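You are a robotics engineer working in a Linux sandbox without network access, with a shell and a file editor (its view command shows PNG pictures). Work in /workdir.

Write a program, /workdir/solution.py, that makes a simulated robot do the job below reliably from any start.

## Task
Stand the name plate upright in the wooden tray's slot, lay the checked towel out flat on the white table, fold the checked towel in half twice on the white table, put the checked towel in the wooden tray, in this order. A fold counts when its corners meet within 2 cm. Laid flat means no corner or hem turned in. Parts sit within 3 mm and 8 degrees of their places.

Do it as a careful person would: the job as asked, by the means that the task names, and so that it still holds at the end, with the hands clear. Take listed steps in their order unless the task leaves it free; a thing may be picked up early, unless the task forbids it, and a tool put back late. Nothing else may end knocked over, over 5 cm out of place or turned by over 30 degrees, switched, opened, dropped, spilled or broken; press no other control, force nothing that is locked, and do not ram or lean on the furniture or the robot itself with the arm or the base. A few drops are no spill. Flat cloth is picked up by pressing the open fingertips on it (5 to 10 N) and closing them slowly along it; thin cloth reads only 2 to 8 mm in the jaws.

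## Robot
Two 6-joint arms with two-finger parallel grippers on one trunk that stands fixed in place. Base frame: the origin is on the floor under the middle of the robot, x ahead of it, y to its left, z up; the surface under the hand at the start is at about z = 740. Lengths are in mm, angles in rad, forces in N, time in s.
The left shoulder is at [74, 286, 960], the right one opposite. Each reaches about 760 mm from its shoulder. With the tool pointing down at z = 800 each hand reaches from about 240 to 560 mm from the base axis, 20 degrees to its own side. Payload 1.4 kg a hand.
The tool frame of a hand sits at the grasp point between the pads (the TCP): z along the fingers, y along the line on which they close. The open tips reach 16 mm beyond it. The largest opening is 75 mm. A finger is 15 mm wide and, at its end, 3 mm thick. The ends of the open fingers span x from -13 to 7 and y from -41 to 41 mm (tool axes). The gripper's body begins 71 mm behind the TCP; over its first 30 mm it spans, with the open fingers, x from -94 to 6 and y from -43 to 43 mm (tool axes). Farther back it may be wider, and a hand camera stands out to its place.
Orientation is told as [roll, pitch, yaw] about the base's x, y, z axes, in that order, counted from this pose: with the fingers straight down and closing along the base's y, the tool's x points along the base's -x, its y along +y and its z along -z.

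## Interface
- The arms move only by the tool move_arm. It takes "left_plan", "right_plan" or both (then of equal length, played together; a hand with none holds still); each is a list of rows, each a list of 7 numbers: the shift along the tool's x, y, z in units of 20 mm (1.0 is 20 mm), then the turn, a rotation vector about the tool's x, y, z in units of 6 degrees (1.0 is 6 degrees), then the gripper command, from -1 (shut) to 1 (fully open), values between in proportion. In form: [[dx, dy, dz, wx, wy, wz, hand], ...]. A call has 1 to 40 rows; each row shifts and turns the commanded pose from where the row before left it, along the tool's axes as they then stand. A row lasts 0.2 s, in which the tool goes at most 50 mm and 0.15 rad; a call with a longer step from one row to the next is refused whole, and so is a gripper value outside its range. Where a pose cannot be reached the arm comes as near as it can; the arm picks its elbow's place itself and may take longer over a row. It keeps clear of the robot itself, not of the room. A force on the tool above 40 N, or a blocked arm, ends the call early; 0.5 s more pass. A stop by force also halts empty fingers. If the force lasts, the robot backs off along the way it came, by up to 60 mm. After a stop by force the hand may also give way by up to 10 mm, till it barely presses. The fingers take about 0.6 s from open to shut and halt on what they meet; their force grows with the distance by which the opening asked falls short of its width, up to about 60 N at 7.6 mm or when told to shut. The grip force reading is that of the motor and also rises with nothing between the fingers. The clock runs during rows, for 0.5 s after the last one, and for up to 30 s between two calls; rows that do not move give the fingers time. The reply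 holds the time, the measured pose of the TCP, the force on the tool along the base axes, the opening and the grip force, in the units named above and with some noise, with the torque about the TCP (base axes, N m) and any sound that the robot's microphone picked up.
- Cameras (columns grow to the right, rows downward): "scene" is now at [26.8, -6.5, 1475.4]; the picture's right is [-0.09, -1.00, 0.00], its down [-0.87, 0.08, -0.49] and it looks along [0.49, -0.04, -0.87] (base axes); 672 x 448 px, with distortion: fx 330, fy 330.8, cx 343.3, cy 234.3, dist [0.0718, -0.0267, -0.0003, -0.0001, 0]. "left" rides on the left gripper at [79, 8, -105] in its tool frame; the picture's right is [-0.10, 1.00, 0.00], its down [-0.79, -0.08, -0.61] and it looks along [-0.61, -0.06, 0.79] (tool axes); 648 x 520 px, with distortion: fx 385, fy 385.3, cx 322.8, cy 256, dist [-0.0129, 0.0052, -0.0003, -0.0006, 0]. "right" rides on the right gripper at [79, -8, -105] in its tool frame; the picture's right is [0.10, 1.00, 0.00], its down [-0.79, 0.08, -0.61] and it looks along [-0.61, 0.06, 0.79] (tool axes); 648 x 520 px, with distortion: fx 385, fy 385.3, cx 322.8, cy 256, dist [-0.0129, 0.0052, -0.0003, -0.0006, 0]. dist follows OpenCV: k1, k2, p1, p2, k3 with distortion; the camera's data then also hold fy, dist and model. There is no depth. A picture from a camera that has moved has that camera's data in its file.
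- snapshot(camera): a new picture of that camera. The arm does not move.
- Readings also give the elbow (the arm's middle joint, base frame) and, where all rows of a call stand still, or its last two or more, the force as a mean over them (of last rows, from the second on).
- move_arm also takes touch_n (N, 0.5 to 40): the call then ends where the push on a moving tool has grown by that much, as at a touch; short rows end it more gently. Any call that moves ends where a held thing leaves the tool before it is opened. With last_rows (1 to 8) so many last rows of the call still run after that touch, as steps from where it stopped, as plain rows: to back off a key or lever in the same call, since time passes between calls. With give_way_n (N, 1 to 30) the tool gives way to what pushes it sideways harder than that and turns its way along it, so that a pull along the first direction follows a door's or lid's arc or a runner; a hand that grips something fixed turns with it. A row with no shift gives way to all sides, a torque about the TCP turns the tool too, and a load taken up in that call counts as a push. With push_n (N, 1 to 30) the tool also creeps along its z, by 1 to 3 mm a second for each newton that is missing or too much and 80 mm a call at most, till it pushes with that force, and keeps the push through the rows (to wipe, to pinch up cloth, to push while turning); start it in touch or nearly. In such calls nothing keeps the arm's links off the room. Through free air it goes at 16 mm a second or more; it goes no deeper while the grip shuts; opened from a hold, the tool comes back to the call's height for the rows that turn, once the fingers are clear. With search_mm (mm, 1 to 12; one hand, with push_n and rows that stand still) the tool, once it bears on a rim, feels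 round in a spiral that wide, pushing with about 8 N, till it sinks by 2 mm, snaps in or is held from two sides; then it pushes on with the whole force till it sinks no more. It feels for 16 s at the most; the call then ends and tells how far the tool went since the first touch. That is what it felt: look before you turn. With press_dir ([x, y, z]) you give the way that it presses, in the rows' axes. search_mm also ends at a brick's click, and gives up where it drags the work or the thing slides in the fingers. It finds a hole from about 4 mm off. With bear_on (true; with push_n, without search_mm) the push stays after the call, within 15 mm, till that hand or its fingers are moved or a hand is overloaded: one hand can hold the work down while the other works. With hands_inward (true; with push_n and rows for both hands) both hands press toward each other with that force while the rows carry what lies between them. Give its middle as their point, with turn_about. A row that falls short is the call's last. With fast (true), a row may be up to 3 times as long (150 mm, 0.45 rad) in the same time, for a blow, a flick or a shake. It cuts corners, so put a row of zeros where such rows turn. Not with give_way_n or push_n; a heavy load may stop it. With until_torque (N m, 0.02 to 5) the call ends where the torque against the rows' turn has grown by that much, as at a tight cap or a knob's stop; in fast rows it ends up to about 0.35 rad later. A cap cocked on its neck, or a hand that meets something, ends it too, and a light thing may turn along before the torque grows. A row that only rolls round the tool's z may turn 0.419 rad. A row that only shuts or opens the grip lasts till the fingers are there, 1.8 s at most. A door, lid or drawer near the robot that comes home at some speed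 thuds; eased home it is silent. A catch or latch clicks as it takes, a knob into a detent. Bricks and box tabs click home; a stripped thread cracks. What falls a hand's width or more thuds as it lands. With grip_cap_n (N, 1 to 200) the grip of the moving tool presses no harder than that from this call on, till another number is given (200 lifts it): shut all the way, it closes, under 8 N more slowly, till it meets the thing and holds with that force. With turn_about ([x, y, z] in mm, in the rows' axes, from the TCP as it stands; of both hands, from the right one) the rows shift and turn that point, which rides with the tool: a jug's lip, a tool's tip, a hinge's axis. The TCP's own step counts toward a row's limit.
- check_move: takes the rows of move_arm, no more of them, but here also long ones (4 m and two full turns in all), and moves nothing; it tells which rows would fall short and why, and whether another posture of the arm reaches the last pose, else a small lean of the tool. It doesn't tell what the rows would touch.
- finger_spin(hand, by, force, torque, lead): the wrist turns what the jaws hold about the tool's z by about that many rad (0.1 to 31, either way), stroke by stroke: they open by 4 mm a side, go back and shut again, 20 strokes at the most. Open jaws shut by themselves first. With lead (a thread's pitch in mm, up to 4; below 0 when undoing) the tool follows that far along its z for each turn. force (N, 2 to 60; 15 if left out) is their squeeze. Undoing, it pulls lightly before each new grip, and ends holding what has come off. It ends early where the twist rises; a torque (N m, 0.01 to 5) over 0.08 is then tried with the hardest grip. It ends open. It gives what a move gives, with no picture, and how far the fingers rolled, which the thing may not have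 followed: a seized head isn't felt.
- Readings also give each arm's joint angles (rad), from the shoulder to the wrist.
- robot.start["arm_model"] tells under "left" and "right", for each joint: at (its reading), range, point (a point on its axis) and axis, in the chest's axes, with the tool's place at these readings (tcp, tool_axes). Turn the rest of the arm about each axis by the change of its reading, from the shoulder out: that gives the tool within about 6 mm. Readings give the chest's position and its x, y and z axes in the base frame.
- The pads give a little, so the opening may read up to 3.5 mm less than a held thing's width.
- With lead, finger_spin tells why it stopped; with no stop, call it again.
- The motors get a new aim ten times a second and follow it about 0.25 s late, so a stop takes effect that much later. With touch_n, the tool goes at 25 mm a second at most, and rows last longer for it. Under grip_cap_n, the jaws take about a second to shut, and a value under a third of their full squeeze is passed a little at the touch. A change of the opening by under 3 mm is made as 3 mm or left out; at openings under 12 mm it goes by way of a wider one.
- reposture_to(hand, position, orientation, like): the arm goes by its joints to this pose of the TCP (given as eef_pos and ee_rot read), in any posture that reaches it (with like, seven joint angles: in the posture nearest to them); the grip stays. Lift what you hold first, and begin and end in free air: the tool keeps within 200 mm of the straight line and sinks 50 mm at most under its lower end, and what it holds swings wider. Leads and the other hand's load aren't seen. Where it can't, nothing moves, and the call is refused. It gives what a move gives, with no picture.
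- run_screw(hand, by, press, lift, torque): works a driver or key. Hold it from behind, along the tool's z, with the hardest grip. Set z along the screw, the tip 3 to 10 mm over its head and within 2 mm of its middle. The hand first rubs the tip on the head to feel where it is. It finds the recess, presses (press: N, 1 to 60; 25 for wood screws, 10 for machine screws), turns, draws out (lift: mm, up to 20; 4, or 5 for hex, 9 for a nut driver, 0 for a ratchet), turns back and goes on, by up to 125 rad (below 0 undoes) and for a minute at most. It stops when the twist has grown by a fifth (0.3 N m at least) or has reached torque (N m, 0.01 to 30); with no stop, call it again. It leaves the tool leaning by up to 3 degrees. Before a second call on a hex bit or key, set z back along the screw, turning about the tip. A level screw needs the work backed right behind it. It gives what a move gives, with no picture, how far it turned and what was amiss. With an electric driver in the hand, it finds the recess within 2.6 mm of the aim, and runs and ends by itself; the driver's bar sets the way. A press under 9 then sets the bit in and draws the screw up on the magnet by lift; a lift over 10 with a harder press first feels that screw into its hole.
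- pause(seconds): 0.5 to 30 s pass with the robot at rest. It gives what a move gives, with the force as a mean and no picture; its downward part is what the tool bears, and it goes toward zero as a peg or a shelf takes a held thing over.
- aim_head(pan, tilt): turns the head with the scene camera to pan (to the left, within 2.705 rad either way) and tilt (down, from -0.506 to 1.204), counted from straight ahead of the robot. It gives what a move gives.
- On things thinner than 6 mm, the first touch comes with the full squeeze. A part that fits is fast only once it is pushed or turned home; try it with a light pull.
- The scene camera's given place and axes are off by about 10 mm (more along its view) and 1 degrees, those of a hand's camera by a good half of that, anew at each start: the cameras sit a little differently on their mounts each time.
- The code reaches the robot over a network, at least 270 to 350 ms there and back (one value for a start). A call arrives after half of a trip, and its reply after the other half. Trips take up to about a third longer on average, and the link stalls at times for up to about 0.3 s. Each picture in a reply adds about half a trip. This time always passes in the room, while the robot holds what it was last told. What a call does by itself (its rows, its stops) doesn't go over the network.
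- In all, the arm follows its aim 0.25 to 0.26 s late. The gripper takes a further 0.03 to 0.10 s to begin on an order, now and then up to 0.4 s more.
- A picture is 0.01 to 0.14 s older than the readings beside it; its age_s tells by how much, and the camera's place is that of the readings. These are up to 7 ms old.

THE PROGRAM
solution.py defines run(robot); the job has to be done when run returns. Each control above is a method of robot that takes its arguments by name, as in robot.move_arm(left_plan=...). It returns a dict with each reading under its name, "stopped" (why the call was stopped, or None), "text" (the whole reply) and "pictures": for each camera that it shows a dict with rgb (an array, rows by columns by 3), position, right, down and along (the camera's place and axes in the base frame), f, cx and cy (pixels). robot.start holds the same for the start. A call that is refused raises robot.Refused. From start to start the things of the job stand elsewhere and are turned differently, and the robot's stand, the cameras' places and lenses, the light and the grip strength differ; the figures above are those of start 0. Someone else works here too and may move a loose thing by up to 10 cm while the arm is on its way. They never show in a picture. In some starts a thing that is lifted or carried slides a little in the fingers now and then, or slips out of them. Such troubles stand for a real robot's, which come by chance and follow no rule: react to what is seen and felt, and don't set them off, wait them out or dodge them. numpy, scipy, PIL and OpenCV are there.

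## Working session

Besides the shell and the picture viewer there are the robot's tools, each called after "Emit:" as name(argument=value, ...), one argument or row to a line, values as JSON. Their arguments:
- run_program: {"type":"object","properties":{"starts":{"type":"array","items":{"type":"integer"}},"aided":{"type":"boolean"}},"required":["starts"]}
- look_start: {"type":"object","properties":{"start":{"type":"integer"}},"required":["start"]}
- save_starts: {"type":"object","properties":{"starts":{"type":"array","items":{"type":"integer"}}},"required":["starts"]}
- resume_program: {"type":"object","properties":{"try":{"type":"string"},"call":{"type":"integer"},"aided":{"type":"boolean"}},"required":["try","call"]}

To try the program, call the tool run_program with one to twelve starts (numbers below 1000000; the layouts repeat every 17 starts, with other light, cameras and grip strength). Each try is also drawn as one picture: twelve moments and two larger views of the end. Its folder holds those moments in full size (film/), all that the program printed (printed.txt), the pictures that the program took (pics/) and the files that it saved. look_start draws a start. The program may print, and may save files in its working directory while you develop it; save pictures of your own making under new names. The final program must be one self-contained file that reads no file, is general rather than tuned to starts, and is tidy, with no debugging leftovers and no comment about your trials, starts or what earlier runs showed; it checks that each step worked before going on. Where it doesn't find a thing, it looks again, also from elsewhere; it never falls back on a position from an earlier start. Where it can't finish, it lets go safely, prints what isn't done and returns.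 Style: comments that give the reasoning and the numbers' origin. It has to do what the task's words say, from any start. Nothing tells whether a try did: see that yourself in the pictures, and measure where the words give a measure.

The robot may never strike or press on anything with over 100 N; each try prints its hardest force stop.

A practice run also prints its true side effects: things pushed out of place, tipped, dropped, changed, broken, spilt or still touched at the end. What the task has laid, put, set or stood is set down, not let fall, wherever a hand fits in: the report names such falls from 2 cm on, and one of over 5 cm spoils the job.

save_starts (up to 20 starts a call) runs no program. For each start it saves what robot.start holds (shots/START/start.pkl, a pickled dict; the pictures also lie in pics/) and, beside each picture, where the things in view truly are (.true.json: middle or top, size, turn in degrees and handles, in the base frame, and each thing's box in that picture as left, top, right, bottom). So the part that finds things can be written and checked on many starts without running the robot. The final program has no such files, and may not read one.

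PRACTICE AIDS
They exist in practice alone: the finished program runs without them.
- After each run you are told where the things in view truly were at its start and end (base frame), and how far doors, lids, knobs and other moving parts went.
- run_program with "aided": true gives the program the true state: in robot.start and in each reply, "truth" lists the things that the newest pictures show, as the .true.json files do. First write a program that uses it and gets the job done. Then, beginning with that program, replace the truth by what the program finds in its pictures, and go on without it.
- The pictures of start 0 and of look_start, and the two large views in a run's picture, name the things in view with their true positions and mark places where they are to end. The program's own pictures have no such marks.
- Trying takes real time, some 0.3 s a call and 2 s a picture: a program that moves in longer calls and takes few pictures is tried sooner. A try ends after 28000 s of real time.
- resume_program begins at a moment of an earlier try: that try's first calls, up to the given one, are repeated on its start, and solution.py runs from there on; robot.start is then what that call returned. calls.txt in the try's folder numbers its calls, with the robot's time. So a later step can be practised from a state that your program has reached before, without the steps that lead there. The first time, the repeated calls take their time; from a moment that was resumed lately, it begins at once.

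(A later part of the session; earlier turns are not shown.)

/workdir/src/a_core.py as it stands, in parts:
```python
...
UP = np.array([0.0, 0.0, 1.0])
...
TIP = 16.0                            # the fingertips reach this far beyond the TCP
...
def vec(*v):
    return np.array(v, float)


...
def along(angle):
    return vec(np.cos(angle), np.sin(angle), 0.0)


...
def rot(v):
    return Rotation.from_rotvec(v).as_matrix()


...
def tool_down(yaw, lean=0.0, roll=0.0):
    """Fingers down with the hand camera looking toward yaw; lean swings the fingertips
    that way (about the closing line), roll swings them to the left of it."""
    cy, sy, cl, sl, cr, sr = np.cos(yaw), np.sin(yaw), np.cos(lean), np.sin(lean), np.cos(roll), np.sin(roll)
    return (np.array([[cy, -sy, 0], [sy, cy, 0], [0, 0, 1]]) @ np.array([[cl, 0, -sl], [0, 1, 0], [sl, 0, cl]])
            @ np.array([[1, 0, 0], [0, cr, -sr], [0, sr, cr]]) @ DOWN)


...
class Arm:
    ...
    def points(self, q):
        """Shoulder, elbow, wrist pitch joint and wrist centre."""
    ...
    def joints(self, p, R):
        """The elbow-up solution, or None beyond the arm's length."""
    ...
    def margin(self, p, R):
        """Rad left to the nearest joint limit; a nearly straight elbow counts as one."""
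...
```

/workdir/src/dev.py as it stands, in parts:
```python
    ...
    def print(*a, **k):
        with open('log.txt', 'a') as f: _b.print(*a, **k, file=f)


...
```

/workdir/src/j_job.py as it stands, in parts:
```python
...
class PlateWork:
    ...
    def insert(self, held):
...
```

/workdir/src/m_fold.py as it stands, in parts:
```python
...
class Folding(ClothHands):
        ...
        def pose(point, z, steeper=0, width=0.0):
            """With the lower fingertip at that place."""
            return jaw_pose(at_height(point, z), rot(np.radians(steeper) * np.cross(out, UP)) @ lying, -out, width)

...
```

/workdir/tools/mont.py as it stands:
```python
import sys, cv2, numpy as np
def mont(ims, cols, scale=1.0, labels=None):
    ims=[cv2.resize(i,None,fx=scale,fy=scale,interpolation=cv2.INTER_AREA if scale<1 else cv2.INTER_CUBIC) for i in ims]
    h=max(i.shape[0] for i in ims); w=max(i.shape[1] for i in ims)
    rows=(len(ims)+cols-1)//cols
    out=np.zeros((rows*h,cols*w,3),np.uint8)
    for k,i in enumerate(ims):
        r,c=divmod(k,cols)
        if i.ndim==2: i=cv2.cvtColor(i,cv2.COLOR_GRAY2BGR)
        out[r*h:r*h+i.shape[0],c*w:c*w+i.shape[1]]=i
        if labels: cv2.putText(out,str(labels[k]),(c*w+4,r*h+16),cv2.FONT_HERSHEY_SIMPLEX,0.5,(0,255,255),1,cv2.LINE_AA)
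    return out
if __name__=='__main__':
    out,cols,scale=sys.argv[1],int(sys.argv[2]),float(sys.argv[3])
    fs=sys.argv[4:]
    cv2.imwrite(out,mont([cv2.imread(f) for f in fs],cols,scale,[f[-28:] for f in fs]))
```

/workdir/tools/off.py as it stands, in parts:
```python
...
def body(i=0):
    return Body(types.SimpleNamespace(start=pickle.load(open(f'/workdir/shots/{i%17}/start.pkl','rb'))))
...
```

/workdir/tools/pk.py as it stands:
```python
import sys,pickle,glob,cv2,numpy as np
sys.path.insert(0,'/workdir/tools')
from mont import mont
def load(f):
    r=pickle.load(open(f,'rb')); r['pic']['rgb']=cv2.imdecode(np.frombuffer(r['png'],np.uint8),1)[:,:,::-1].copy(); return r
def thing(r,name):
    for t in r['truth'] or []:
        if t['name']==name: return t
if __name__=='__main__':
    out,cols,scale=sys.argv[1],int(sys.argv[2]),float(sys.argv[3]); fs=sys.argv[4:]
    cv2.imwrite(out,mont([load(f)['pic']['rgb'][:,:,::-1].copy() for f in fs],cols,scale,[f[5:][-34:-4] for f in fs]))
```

View /workdir/tmp/a.png

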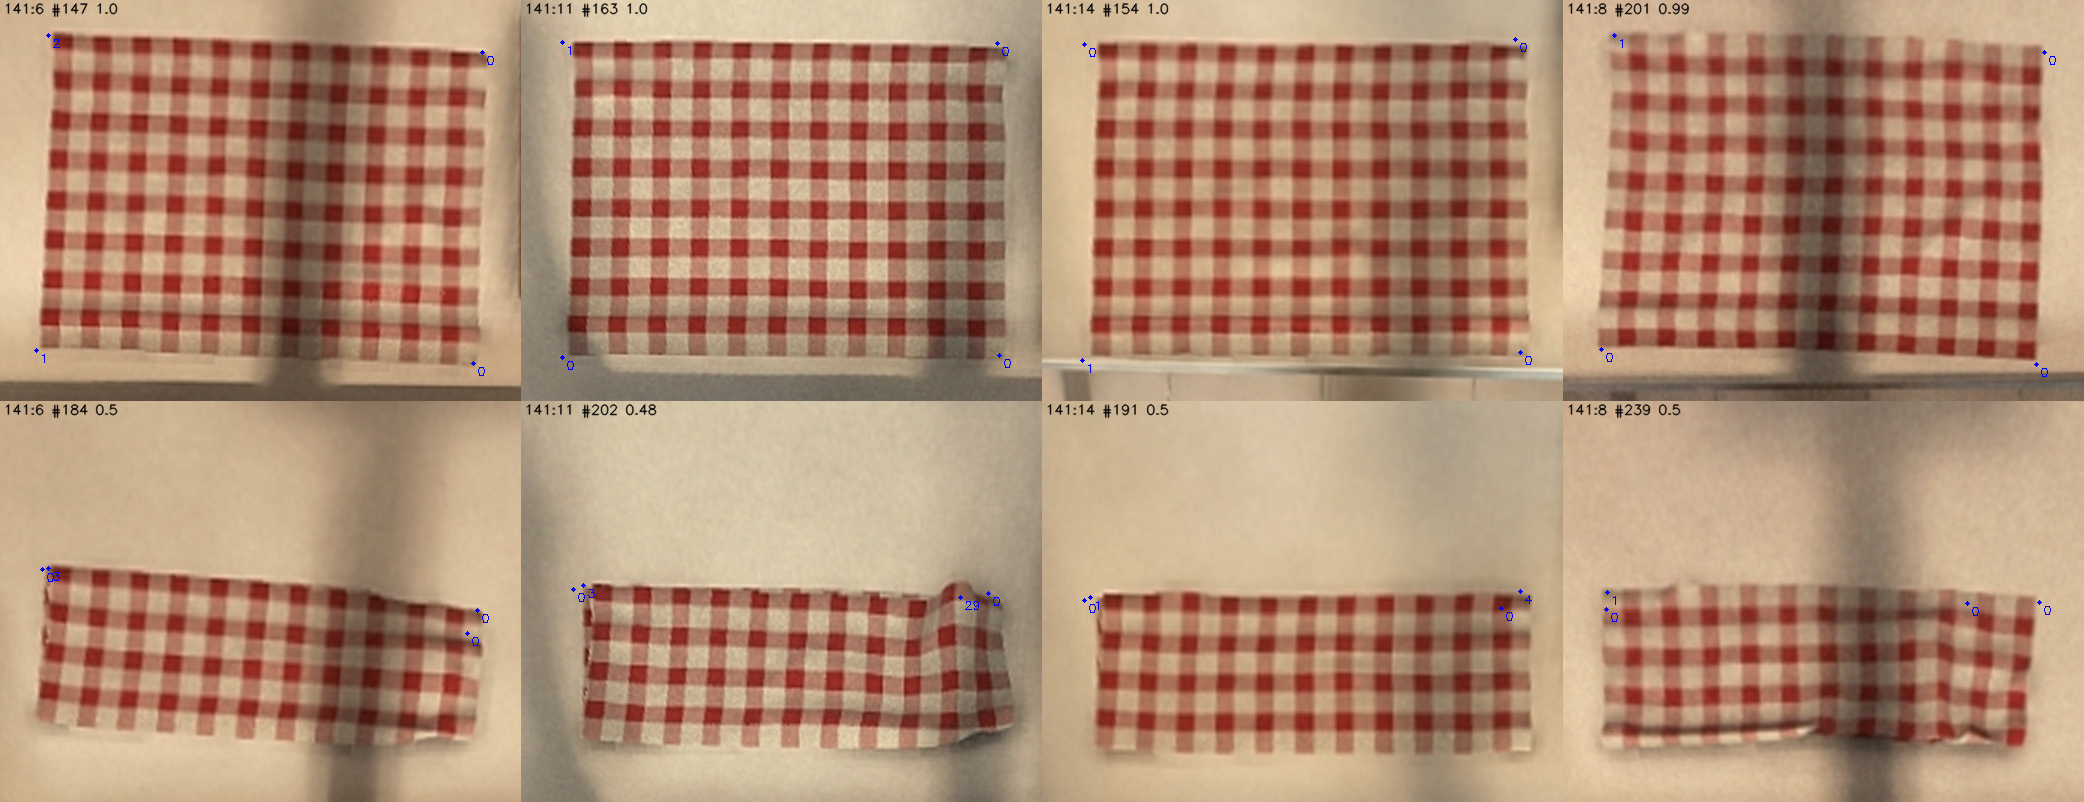

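```bash
cd /workdir; cp -r src old/src_141
cat tools/mock.py; cat tools/off.py | head -60
cat > tmp/ks2.py <<'E'
import sys; sys.path.insert(0,'tools')
from off import *
b=body(0)
def H(tip,th,phi,delta,skew):
    l,w=along(np.radians(th)),along(np.radians(th-90))
    s=np.radians(skew); z=w*np.sin(s)+l*np.cos(s); x=(l*np.sin(s)-w*np.cos(s)); R=np.c_[x,np.cross(z,x),z]
    R=rot(np.radians(phi)*np.cross(UP,l))@rot(np.radians(delta)*np.cross(UP,z))@R
    return tip-TIP*R[:,2],R
def S(tip,th,tilt,lean):
    R=rot(np.radians(tilt)*np.cross(UP,along(np.radians(th))))@tool_down(np.radians(th-90),np.radians(lean))
    return tip-TIP*R[:,2],R
def slab(h,pose):
    q=b.arm[h].joints(*pose)
    if q is None: return -99
    P=b.arm[h].points(q); pts=np.array([P[2],P[3],(P[1]+P[2])/2,P[3]+50*pose[1][:,2]])
    return np.hypot(np.maximum(pts[:,0]-160,0),np.maximum(np.abs(pts[:,2]-872)-22,0)).min()
for th in (90,100,110):
  print('th',th)
  for x in (380,410):
    for y in (0,40):
      print(' pick',x,y,[(sk,'%.2f'%b.arm['right'].margin(*H(vec(x,y,762),th,0,33,sk)),int(slab('right',H(vec(x,y,762),th,0,33,sk)))) for sk in (70,80,90)])
  for x in (360,390):
    for y in (150,180,210):
      print(' land',x,y,[(sk,'%.2f'%b.arm['right'].margin(*H(vec(x,y,750),th,180,-36,sk)),int(slab('right',H(vec(x,y,750),th,180,-36,sk)))) for sk in (70,80,90,100,110)])
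for x in (490,520,550):
  for y,z in ((-120,960),(-90,960),(-40,1000),(20,1040)):
    print('S',x,y,z,[(lean,next((t for t in range(0,90,5) if b.arm['left'].margin(*S(vec(x,y,z),100,t,lean))>0.12),None)) for lean in (0,10,20,30)])
E
python tmp/ks2.py
```

```text
"""kinematic dry run of the folding stage on every layout"""
import sys; sys.path.insert(0,'/workdir/tools')
from off import *
import off, traceback
G=off.__dict__
G['V']={}
for n in ('dev_fold','dev_see','dev_pinch','dev_state','blame'): G[n]=lambda *a,**k:None
G['print']=lambda *a,**k:None
import builtins; say=builtins.print
class FakeTop:
    def grain(s,p): return 0
def trial(x0,y0):
    b=body(0); st=Station.__new__(Station); st.body=b; st.near='right'; st.tray=vec(x0+285,y0-112,0); st.table=(vec(x0,y0+788-1070),vec(x0+590,y0+788))
    b.robot.n=0
    f=Folding(st); bad={}
    def play(paths,**o):
        who=[x.name+':%d'%x.lineno for x in traceback.extract_stack() if x.name not in('play','move','trial','<module>','hover','jaws')][-1]
        for h,path in paths.items():
            for p,R,g in path:
                m=b.arm[h].margin(p,R); hull=p+HAND_HULL@R.T; c=(hull[:,2]-f.floor(hull)).min()
                if m<0.04 or c<5:
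                    k=(who,h); bad[k]=tuple(np.minimum(bad.get(k,(9,999)),(round(m,2),round(c))))
            b.told[h]=path[-1][:2]; b.grip[h]=path[-1][2]
    b.play=play; b.reading=lambda h:b.told[h]; b.width=lambda h:4.0; b.now=dict(b.now)
    f.level=lambda *a:None
    f.press=lambda poses,t:b.move({h:f.pressed(h,*p) for h,p in poses.items()})
    f.match=lambda spots,top:({h:vec(0,0) for h in spots},(f.peer(spots,150),f.peer(spots,30))[1])
    class T:
        def extent(s,fr,lo,hi): return np.array([[-50,-30],[0,30.]])
    f.look_from=lambda h:T()
    def sight(end,back,slack):
        first=-f.side*(HALF-HEM_INSET); return end,out_of(end,[(0,first+f.side*END_SPAN*(h==f.helper)) for h in HANDS])
    f.sight=sight
    def step(name,fn):
        try: return fn()
        except Exception as e: bad[(name,type(e).__name__,' '.join('%s:%d'%(x.name,x.lineno) for x in traceback.extract_tb(e.__traceback__)[2:]))]=0
    st.park(); y=f.room(wish=60)[2]; x=max(x0+60,360)+80
    step('turn_end',lambda:f.turn_end(vec(x,y,-np.pi/2))); st.park()
    near,far,_=f.room(); gx=np.clip(340,near+70,far-408)
    for dx,dy,da in ((0,0,2),)+(((20,-30,5),(20,30,5),(-15,-15,-5)) if len(sys.argv)>1 else ()):
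        step('second',lambda:f.second_fold(vec(gx+dx,25+dy,np.radians(-144+da)))); st.park()
    fr=vec(454,-10,np.pi)
    for _ in range(5):
        goals=[]; sl=Folding.slide
        f.slide=lambda a,g,p,w:(goals.append(g),sl(f,a,g,p,w))
        if step('turn',lambda:f.turn_packet(fr)): break
        st.park(); fr=fr+(goals[0]-fr)*(1,1,0.8)
    step('stow',lambda:f.stow(None,fr))
    say(x0,y0,fr.round(2),{k:v and tuple(map(float,v)) for k,v in bad.items()})
for x0,y0 in ((185,-308),(285,-308),(135,-308),(185,-158),(285,-158),(235,-358),(135,-158)): trial(x0,y0)
"""offline helpers: the program's namespace and a Body without a robot"""
import sys,glob,pickle,types; sys.path.insert(0,'/workdir/tools')
from pk import load,thing
from mont import mont
src=''.join(open(f).read() for f in sorted(glob.glob('/workdir/src/[a-z]_*.py')))
exec(compile(src,'sol','exec'),globals())
np.set_printoptions(precision=1,suppress=True,linewidth=220)
def body(i=0):
    return Body(types.SimpleNamespace(start=pickle.load(open(f'/workdir/shots/{i%17}/start.pkl','rb'))))
def views(b,pat):
    rs=[load(f) for f in sorted(glob.glob(pat))]
    vs=[b.correct(View(r['pic'],r['cam'])) for r in rs]
    for v,r in zip(vs,rs):
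        v.rec=r
        if v.camera in HANDS: v.opening=r['state'].get(v.camera+'_grip_width',75)
    return vs
def dots(v,uv,col=(0,255,0),im=None,r=1):
    im=v.rgb[:,:,::-1].copy() if im is None else im
    for p in np.reshape(uv,(-1,2)): cv2.circle(im,(int(p[0]*8),int(p[1]*8)),r*8,col,-1,cv2.LINE_AA,3)
    return im
def calibrated(i,run='024'):
    cal=pickle.load(open('/workdir/tmp/cal.pkl','rb')); b=body(i); t,b.mount,e=cal[i]
    for h in HANDS: b.arm[h].error=e[h]
    vs=views(b,f'/workdir/runs/{run}_start{i}/s*.pkl')
    for h in HANDS: b.fingers[h]=find_fingers([v for v in vs[:9] if v.camera==h])[1]
    return b,[b.correct(v) for v in vs],t
def plane(v,o,a,c,ha,hc,res):
    A,C=np.meshgrid(np.arange(-ha,ha+1e-6,res),np.arange(-hc,hc+1e-6,res))
    uv=v.project(o+A[...,None]*a+C[...,None]*c).astype(np.float32)
    return cv2.remap(v.rgb[:,:,::-1].copy(),uv[...,0],uv[...,1],cv2.INTER_CUBIC)
def tried(run,i):
    b=body(i); d=f'/workdir/runs/{run}_start{i}'; t,b.mount,e,*rest=pickle.load(open(d+'/cal.pkl','rb')); b.table=rest[0] if rest else None
    for h in HANDS: b.arm[h].error=e[h]
    vs=views(b,d+'/s*.pkl')
    return b,dict(zip([int(f.split('/s')[-1][:3]) for f in sorted(glob.glob(d+'/s*.pkl'))],vs)),t
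th 90
 pick 380 0 [(70, '0.22', 51), (80, '0.03', 46), (90, '-0.21', 47)]
 pick 380 40 [(70, '0.16', 56), (80, '-0.04', 50), (90, '-0.28', 52)]
 pick 410 0 [(70, '0.26', 77), (80, '0.09', 70), (90, '-0.13', 69)]
 pick 410 40 [(70, '0.21', 82), (80, '0.03', 75), (90, '-0.20', 74)]
 land 360 150 [(70, '-1.00', -99), (80, '-0.03', 62), (90, '0.55', 52), (100, '0.74', 43), (110, '0.85', 36)]
 land 360 180 [(70, '-1.00', -99), (80, '-1.00', -99), (90, '0.20', 52), (100, '0.63', 44), (110, '0.84', 38)]
 land 360 210 [(70, '-1.00', -99), (80, '-1.00', -99), (90, '-1.00', -99), (100, '0.32', 45), (110, '0.67', 39)]
 land 390 150 [(70, '-1.00', -99), (80, '-1.00', -99), (90, '0.50', 77), (100, '0.77', 66), (110, '0.89', 60)]
 land 390 180 [(70, '-1.00', -99), (80, '-1.00', -99), (90, '0.11', 73), (100, '0.57', 67), (110, '0.83', 61)]
 land 390 210 [(70, '-1.00', -99), (80, '-1.00', -99), (90, '-1.00', -99), (100, '0.24', 68), (110, '0.60', 63)]
th 100
 pick 380 0 [(70, '0.38', 63), (80, '0.22', 51), (90, '0.03', 46)]
 pick 380 40 [(70, '0.32', 68), (80, '0.16', 56), (90, '-0.04', 50)]
 pick 410 0 [(70, '0.41', 90), (80, '0.26', 77), (90, '0.09', 70)]
 pick 410 40 [(70, '0.36', 95), (80, '0.21', 82), (90, '0.03', 75)]
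 land 360 150 [(70, '-0.03', 62), (80, '0.55', 52), (90, '0.74', 43), (100, '0.85', 36), (110, '0.95', 35)]
 land 360 180 [(70, '-1.00', -99), (80, '0.20', 52), (90, '0.63', 44), (100, '0.84', 38), (110, '0.97', 36)]
 land 360 210 [(70, '-1.00', -99), (80, '-1.00', -99), (90, '0.32', 45), (100, '0.67', 39), (110, '0.89', 37)]
 land 390 150 [(70, '-1.00', -99), (80, '0.50', 77), (90, '0.77', 66), (100, '0.89', 60), (110, '0.90', 59)]
 land 390 180 [(70, '-1.00', -99), (80, '0.11', 73), (90, '0.57', 67), (100, '0.83', 61), (110, '0.92', 61)]
 land 390 210 [(70, '-1.00', -99), (80, '-1.00', -99), (90, '0.24', 68), (100, '0.60', 63), (110, '0.83', 62)]
th 110
 pick 380 0 [(70, '0.39', 81), (80, '0.38', 63), (90, '0.22', 51)]
 pick 380 40 [(70, '0.47', 85), (80, '0.32', 68), (90, '0.16', 56)]
 pick 410 0 [(70, '0.48', 109), (80, '0.41', 90), (90, '0.26', 77)]
 pick 410 40 [(70, '0.50', 112), (80, '0.36', 95), (90, '0.21', 82)]
 land 360 150 [(70, '0.55', 52), (80, '0.74', 43), (90, '0.85', 36), (100, '0.95', 35), (110, '0.79', 38)]
 land 360 180 [(70, '0.20', 52), (80, '0.63', 44), (90, '0.84', 38), (100, '0.97', 36), (110, '0.81', 40)]
 land 360 210 [(70, '-1.00', -99), (80, '0.32', 45), (90, '0.67', 39), (100, '0.89', 37), (110, '0.82', 41)]
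 land 390 150 [(70, '0.50', 77), (80, '0.77', 66), (90, '0.89', 60), (100, '0.90', 59), (110, '0.75', 64)]
 land 390 180 [(70, '0.11', 73), (80, '0.57', 67), (90, '0.83', 61), (100, '0.92', 61), (110, '0.76', 65)]
 land 390 210 [(70, '-1.00', -99), (80, '0.24', 68), (90, '0.60', 63), (100, '0.83', 62), (110, '0.78', 67)]
S 490 -120 960 [(0, 50), (10, 40), (20, 30), (30, 25)]
S 490 -90 960 [(0, 45), (10, 35), (20, 25), (30, 20)]
S 490 -40 1000 [(0, 45), (10, 35), (20, 25), (30, 15)]
S 490 20 1040 [(0, 45), (10, 35), (20, 25), (30, 15)]
S 520 -120 960 [(0, 55), (10, 45), (20, 40), (30, 30)]
S 520 -90 960 [(0, 55), (10, 40), (20, 35), (30, 25)]
S 520 -40 1000 [(0, 55), (10, 40), (20, 30), (30, 25)]
S 520 20 1040 [(0, 55), (10, 45), (20, 30), (30, 20)]
S 550 -120 960 [(0, 65), (10, 55), (20, 45), (30, 35)]
S 550 -90 960 [(0, 60), (10, 50), (20, 40), (30, 30)]
S 550 -40 1000 [(0, 60), (10, 50), (20, 40), (30, 30)]
S 550 20 1040 [(0, 65), (10, 50), (20, 40), (30, 30)]
```

```bash
cd /workdir; grep -n "lay_doubled" src/*.py; for r in 124 127 128 129; do grep -h -E "topple|FOLD" runs/${r}_start5/log.txt | head -3 | sed 's/  */ /g' | cut -c1-220; done; cat src/l_flat.py | sed -n 1,287p
```

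```text
src/k_cloth.py:277:    def lay_doubled(self, hanging, span, way, end, aside=0.0):
src/l_flat.py:272:        self.lay_doubled(TOWEL[1] / 2 + 50, TOWEL[0] - 16, way, max(near + 225, 510) if way > 0 else max(near + 50, 310))
src/m_fold.py:170:        self.lay_doubled(TOWEL[1] / 2, span, -1, max(self.room()[0] + 60, 360), -self.side * 60)
 topple [(array([481. , 250.6, 802.3]), np.float64(0.0)), (array([ 483.7, -133. , 803.2]), np.float64(0.0))]
#35 t338 FOLD [457. 53.] -92.0 [434. 165.] 44 true 223,-77,0 221,-81,1 -216,-85,3 -211,-83,0 z [0, 3, 1, 6] 10 gaps [4, 6, 435, 438, 440, 433]
#41 t358 FOLD [522. 155.] -142.0 [434. 160.] 44 true 223,-78,0 221,-82,1 -207,-86,3 -202,-85,0 z [3, 1, 6, 0] 10 gaps [4, 5, 425, 429, 430, 424]
 topple [(array([481.1, 249.8, 803.6]), np.float64(0.0)), (array([ 484.5, -133.3, 803.9]), np.float64(0.0))]
#37 t350 FOLD [458. 76.] -90.0 [433. 166.] 44 true 222,-75,0 220,-85,0 -217,-87,2 -213,-81,0 z [8, 2, 0, 14] 14 gaps [10, 7, 436, 438, 440, 434]
#43 t368 FOLD [522. 157.] -140.0 [436. 161.] 44 true 225,-77,0 222,-86,0 -208,-88,2 -202,-84,0 z [2, 0, 14, 4] 14 gaps [9, 7, 428, 431, 434, 425]
 topple [(array([480.2, 250.6, 802.5]), np.float64(0.0)), (array([ 482.8, -132.3, 803.2]), np.float64(0.0))]
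#35 t342 FOLD [456. 76.] -90.0 [434. 167.] 44 true 222,-77,0 221,-84,1 -216,-86,3 -210,-80,0 z [11, 3, 1, 15] 15 gaps [7, 9, 433, 438, 439, 432]
#41 t361 FOLD [521. 159.] -141.0 [437. 161.] 44 true 226,-77,0 224,-83,1 -207,-85,3 -202,-80,0 z [3, 1, 15, 10] 15 gaps [6, 7, 429, 432, 434, 427]
#2 t362 FOLD [521. 159.] -141.0 [438. 161.] 44 true 226,-77,0 225,-83,1 -207,-85,3 -202,-80,0 z [3, 1, 15, 10] 15 gaps [6, 7, 429, 432, 434, 427]
#5 t369 FOLD [342. 26.] -141.0 [ -5. 146.] None true 2,-68,0 1,-74,1 -431,-73,3 -426,-69,0 z [3, 1, 15, 10] 15 gaps [6, 7, 429, 432, 434, 427]
#16 t390 FOLD [400. 0.] 0.0 [0. 0.] None true -1,61,434 -2,69,436 7,92,32 -21,61,28 z [32, 28, 441, 31] 458 gaps [8, 41, 406, 404, 403, 408]


# ---------------------------------------------------------------- step 2: laying the towel flat

HEM_SPAN = WIDE_SPAN + 30        # with room to open the jaws


def corner_spot(frame, toward):
    """The grip at a corner, for the one of its two hems that runs more nearly toward that heading."""
    axis = int(np.sin(toward - frame[2] - np.pi / 4) > 0)
    return Spot(out_of(frame, np.roll(HEM_GRIP, axis)), frame[2] + np.pi / 2 * (1 - axis), frame[2] + np.pi / 4)


def clean_corners(sheets):
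    return [corner.frame for sheet in sheets for corner in sheet.corners if corner.flaw < CLEAN]


def hem_spots(sheet, k, insets):
    """The two grips on the hem that starts at corner k, and how far apart they are on the cloth.
    A flap that is turned in may reach 30 mm farther than it shows."""
    first, last = HEM_GRIP[0] + insets + 30 * (insets > 0)
    span = TOWEL[k % 2] - first - last
    frames = sheet.frames(out_of(CORNERS[k], vec((first, HEM_GRIP[1]), (first + span, HEM_GRIP[1])))) + (0, 0, CORNERS[k][2])
    return [Spot(frame[:2], frame[2] + np.pi / 2, frame[2] + turn) for frame, turn in zip(frames, (np.pi / 4, 3 * np.pi / 4))], span


class Flattening(ClothHands):
    """Looks, does what helps most, and looks again."""

    def run(self):
        self.before, self.stalls, fetched = np.inf, 0, False       # before: the faults before the last pass
        self.cornered = set()                                      # the hands whose last grip was on a true corner
        for _ in range(30):
            top = self.station.find_towel()
            sheets = top.sheets()
            dev_state(self.body, sheets)
            try:
                if sheets and self.stalls < 2 and (result := self.improve(sheets, fetched)):
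                    if result == "flat":
                        return sheets[0]
                else:
                    self.before, self.stalls = np.inf, 0
                    self.open_up(top, sheets, fetched)
                fetched = False
            except OutOfReach as lost:
                blame(lost)
                self.put_down()
                self.stalls += fetched
                fetched = True
                self.fetch(self.look())
            except Lost as lost:
                blame(lost)
                self.put_down()
                self.stalls += 1
        raise Trouble("the towel does not lie flat")

    def improve(self, sheets, fetched):
        """One step with a towel that shows some of a hem: returns "flat", "tried", or None if there is too little."""
        sheet, near = sheets[0], self.room()[0]
        faults, before, self.before = sheet.faults().sum(), self.before, np.inf
        flawed = {k for k in range(4) if sheet.corners[k].flaw > CLEAN}
        if faults <= 6:
            for k in sorted(flawed | {sheet.white_corner(), (sheet.white_corner() + 2) % 4}):
                state = self.brush(sheet, k)
                if state != "open":
                    self.turn_over(sheet, k - k % 2) if state == "tucked" else self.hem_pass(sheet, k - k % 2, vec(0, 0))
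                    return "tried"
            if faults <= 1 + len(flawed) and sheet.slack() < 12 and abs(np.sin(sheet.corners[0].frame[2])) > 0.7:
                if min(corner.frame[0] for corner in sheet.corners) < near:
                    raise OutOfReach
                return "flat"
        options = []
        for part in sheets[:2]:
            for k in (0, 2):
                insets = part.insets(k)
                spots, span = hem_spots(part, k, insets)
                run = spots[1].point - spots[0].point
                if min(span, norm(run)) >= HEM_SPAN and abs(run[0]) < 1.4 * abs(run[1]):
                    reached = self.within_reach(by_hand(spots))
                    if reached or not fetched:
                        options.append((span + 50 * reached - 0.1 * spots[0].point[0], part, k, insets))
        if not options:
            return None
        _, part, k, insets = max(options, key=lambda option: option[0])
        print("  hem", k, insets)
        stalled = faults > 0.75 * before
        if stalled and part is sheet and not insets.any():
            self.turn_over(sheet, 2 - k)
        else:
            self.stalls = self.stalls + 1 if stalled else self.stalls * (before == np.inf)
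            self.hem_pass(part, k, insets)
            self.before = faults
        return "tried"

    def fetch(self, top):
        """Drags the towel within better reach, or back from over the table's edge. Fingertips that only press leave no crease."""
        if not top.cloth.any():
            return
        points, (near, _, y) = top.inner(1), self.room()
        middle, front = points.mean(0), points[:, 0].min()
        shift = vec(near + 35 - front if front < near + 8 else max(415 - middle[0], max(near - 30, 245) - front), y - middle[1])
        shift[1] *= min(1, 40 / abs(shift[1] + 1e-9)) if top.share() < 0.45 and abs(shift[1]) < 330 else 1
        print("  fetch", shift)
        point = points[np.linalg.norm(points - middle - 50 * unit(shift), axis=1).argmin()]
        hand = self.nearer_hand(point + shift / 2)
        try:
            poses = [self.pinch_pose(hand, Spot(place, self.azimuth(hand, point) + np.pi / 2, self.azimuth(hand, point)), 60)
                     for place in (point, point + shift)]
        except OutOfReach:
            return
        self.hover({hand: poses[0]}, 60, opening(60))
        self.body.move({hand: [self.pressed(hand, *pose, 6) for pose in poses] + [(poses[1][0] + 60 * UP, poses[1][1])]}, step=12)

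    def inspect(self, hand, top, point, inward):
        """Looks closely at an end of the towel. Returns the frame of an open corner there, the close view, and the
        shift from the scene view to it; frame and shift are None where they don't show."""
        close = self.peer({hand: Spot(point, self.azimuth(hand, point) + np.pi / 2, inward)}, 70)[hand]
        frames = [frame for frame in clean_corners(close.sheets()) if norm(out_of(frame, (28, 28)) - point) < 60]
        shift, likeness = top.offset(close, point, vec(0, 0), 70, 18)
        return min(frames, key=lambda frame: norm(frame[:2] - point), default=None), close, shift if likeness > 0.6 else None

    def take_end(self, hand, top, ends):
        """Pinches the first of these ends that proves to be an open corner, or else the first within reach."""
        plain = None
        for end in ends:
            point = top.within(end, 40)
            inward = heading(point - end)
            try:
                frame, close, shift = self.inspect(hand, top, point, inward)
            except OutOfReach:
                continue
            if frame is not None:       # the hem whose grip turns the wrist least
                ahead = self.azimuth(hand, point) - SIDE[hand] * 0.3
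                print("  corner")
                self.cornered.add(hand)
                return self.pinch({hand: corner_spot(frame, ahead if np.cos(ahead - frame[2] - np.pi / 4) > 0 else ahead + np.pi)})
            if plain is None and shift is not None:
                plain = Spot(point + shift, inward + wrap(close.grain(point + shift) - inward, np.pi / 2), inward)
        if plain is None:
            raise OutOfReach
        if not self.within_reach({hand: plain}):
            plain = plain._replace(closing=plain.closing + np.pi / 2)
        self.cornered.discard(hand)
        self.pinch({hand: plain})

    def open_up(self, top, sheets, fetched):
        """From a heap to a roughly spread towel. It hangs from one corner and is laid down toward that
        hand's side; the other hand takes the end that trails, which is a corner or near one."""
        hand, other = OTHER[self.station.near], self.station.near
        middle, side = top.inner(1).mean(0), SIDE[hand]
        if middle[0] > 475 and not fetched:
            raise OutOfReach
        corners = sorted((frame[:2] for frame in clean_corners(sheets)), key=lambda tip: -side * tip[1])
        self.take_end(hand, top, (corners + top.ends(lambda points: np.linalg.norm(points - middle, axis=1), 3))[:4])
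        x = max(self.room()[0] + 130, 400)
        way = glide(vec(x, -side * 40), vec(x, side * 460), TABLE_Z + 515, LOW_Z)[:5]
        self.carry({hand: [(at_height(self.body.tip(hand), 900), self.inward(hand))] +
                    [(tip, -side * np.pi / 2) for tip in [way[0] + 15 * UP] + way[1:]]})
        for last in (False, True):
            top = self.look()
            dev_state(self.body, top.sheets())
            try:
                if not top.cloth.any():
                    raise Lost
                self.take_end(other, top, top.ends(lambda points: -side * points[:, 1], 1))
                break
            except Lost:
                if last:
                    raise
                self.hover({other: self.body.pose(other)}, 50, 1.0)
        self.spread()
        for _ in range(3):
            if not self.swap():
                break
            self.spread()
        self.let_go(list(self.holds))

    def spread(self):
        """Stretches what the two hands hold and lays it down so that the free side, which comes out best, is the near one."""
        near, _, y = self.room(norm(TOWEL) / 2 + 15)
        span, end = self.stretch(vec(430, y, 1060), 500, both(-90)), max(near + 330, 565)
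        self.carry_pair(glide(vec(end - 335, y), vec(end, y), 1050, TABLE_Z + 35), span, both(-90))

    def swap(self):
        """The spread towel shows further corners. One hand takes such a corner instead of what it holds, if that
        brings the two nearer to holding the ends of a long hem. Returns whether one did."""
        top, options = self.look(), []
        sheets = top.sheets()
        dev_state(self.body, sheets)
        for frame in clean_corners(sheets):
            for hand in HANDS:
                kept = self.body.tip(OTHER[hand])
                off, run = sorted(into(frame, kept))
                on_hem = -70 < off < 110
                # Seen from a corner, the next one is 290 mm off along a short hem and 400 along a long one.
                long = run > (340 if OTHER[hand] in self.cornered else 260)
                spot = corner_spot(frame, heading(kept[:2] - frame[:2]))
                if ((long if on_hem else hand not in self.cornered and run > 220) and SIDE[hand] * (frame[1] - kept[1]) > 60
                        and self.within_reach({hand: spot})):
                    options.append(((hand not in self.cornered, on_hem * run), hand, frame))
        if not options:
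            return False
        _, hand, seen = max(options, key=lambda option: option[0])
        print("  swap", hand, _, self.cornered)
        self.let_go([hand])
        frame, _, shift = self.inspect(hand, top, out_of(seen, (28, 28)), seen[2] + np.pi / 4)
        if frame is None and shift is None:
            return False
        frame = seen + np.r_[shift, 0] if frame is None else frame
        self.pinch({hand: corner_spot(frame, heading(self.body.tip(OTHER[hand])[:2] - frame[:2]))})
        self.cornered.add(hand)
        return True

    def hem_pass(self, sheet, k, insets):
        """Lifts the towel by a long hem, so that whatever is turned in can fall open, and lays it down with the
        same face up: going away from the robot (way = 1) if that is the far hem."""
        spots, span = hem_spots(sheet, k, insets)
        hands = by_hand(spots)
        self.take(hands, sheet.top)
        near, far, y = self.room()
        way = 1 if hands["left"] is spots[1] else -1
        inward, y = both(-90 - 45 * way), y + way * (insets[0] - insets[1]) / 2
        high = TABLE_Z + 17 + min(np.hypot(TOWEL[1] - HEM_GRIP[1], insets.max()), 380)
        span = self.stretch(vec(450, y, high + 15), span + 12, inward)
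        end = max(near + 275, 525) if way > 0 else max(near + 80, 325)
        start = end - 330 if way > 0 else min(far - 60, 700)
        self.carry_pair(glide(vec(start, y), vec(end, y), high, STRIP_Z), span, inward)
        self.set_down(vec(way, 0, 0))

    def set_down(self, out):
        """Lets go of a hem. The strip beyond the fingers hangs along them, so they swing
        outward first: it then lands pointing outward instead of being tucked under."""
        body, goals = self.body, {}
        for hand in self.holds:
            p, R = body.aim(hand)
            tips = p + TIP * R[:, 2], at_height(p + TIP * R[:, 2] + 13 * out, LOW_Z)
            for tilt in np.radians((35, 25, 15)):
                axes = rot(tilt * np.cross(out, UP)) @ tool_down(yaw_of(R))
                poses = [(tip - TIP * axes[:, 2], axes) for tip in tips]
                if hand not in goals and all(body.arm[hand].fits(*pose) for pose in poses):
                    goals[hand] = poses
        if goals:
            body.move(goals, step=20, by_joints=True)
        self.release(dict.fromkeys(HANDS, 32 * out))

    def brush(self, sheet, k):
        """Looks closely at corner k. A small flap is too light to fall open, so the shut fingers stroke it
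        outward and press it down. Returns "open", "brushed" or, if that didn't help, "tucked" (under)."""
        frame, body = sheet.corners[k].frame, self.body
        inward = frame[2] + np.pi / 4
        spot = Spot(out_of(frame, (16, 16)), inward, inward)
        hand = self.nearer_hand(spot.point - sheet.place(TOWEL / 2))
        shifts, views = self.match({hand: spot}, sheet.top)
        before = sheet.tip_ink(k, views[hand], shifts[hand])
        if before > 0.45:
            return "open"
        p, R = self.pinch_pose(hand, shifted(spot, shifts[hand] - 10 * along(inward)[:2]), 60)
        inside = p + 65 * along(inward)
        body.move({hand: (inside + 45 * UP, R)}, grip=-1.0, rest=1)
        body.move({hand: [(inside + 5 * UP, R), (p + 5 * UP, R), (p - 10 * UP, R), (p + 30 * UP, R)]}, step=9)
        close = self.peer({hand: shifted(spot, shifts[hand])}, 30)[hand]
        after = sheet.tip_ink(k, close, sheet.top.offset(close, spot.point, shifts[hand], 70, 14)[0])
        return "tucked" if after < min(before + 0.15, 0.35) else "brushed"

    def turn_over(self, sheet, hem):
        """What is tucked under stays so however the towel is laid down. A fold off the middle brings the
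        underside of that hem into the open, 100 mm wide; a pass from there leaves the towel turned over."""
        near = self.room()[0]
        way = 1 if sheet.place(vec(TOWEL[0] / 2, hem * TOWEL[1] / 2))[0] > sheet.place(TOWEL / 2)[0] else -1
        print("  turn over", hem, way)
        self.take(line_spots(sheet, TOWEL[1] / 2 + 50 * (1 - hem), HEM_GRIP[0]), sheet.top)
        self.lay_doubled(TOWEL[1] / 2 + 50, TOWEL[0] - 16, way, max(near + 225, 510) if way > 0 else max(near + 50, 310))
        top = self.look()
        reds = top.reds()
        sheets = top.sheets(reds[way * reds[:, 0] < (way * reds[:, 0]).min() + 70]) if len(reds) else []
        dev_state(self.body, sheets)
        if not sheets:
            raise Lost
        sheet = sheets[0]
        hem = min((0, 2), key=lambda k: np.abs(sheet.on_cloth[:, 1] - k * TOWEL[1] / 2).mean())
        insets = sheet.insets(hem)
        for k in range(2):
            if insets[k] <= 3 * CHECK and (sheet.corners[hem + k].flaw > CLEAN or hem + k == sheet.white_corner()):
                self.brush(sheet, hem + k)
                insets[k] = 0
        if hem_spots(sheet, hem, insets)[1] >= HEM_SPAN:
            self.hem_pass(sheet, hem, insets)
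```

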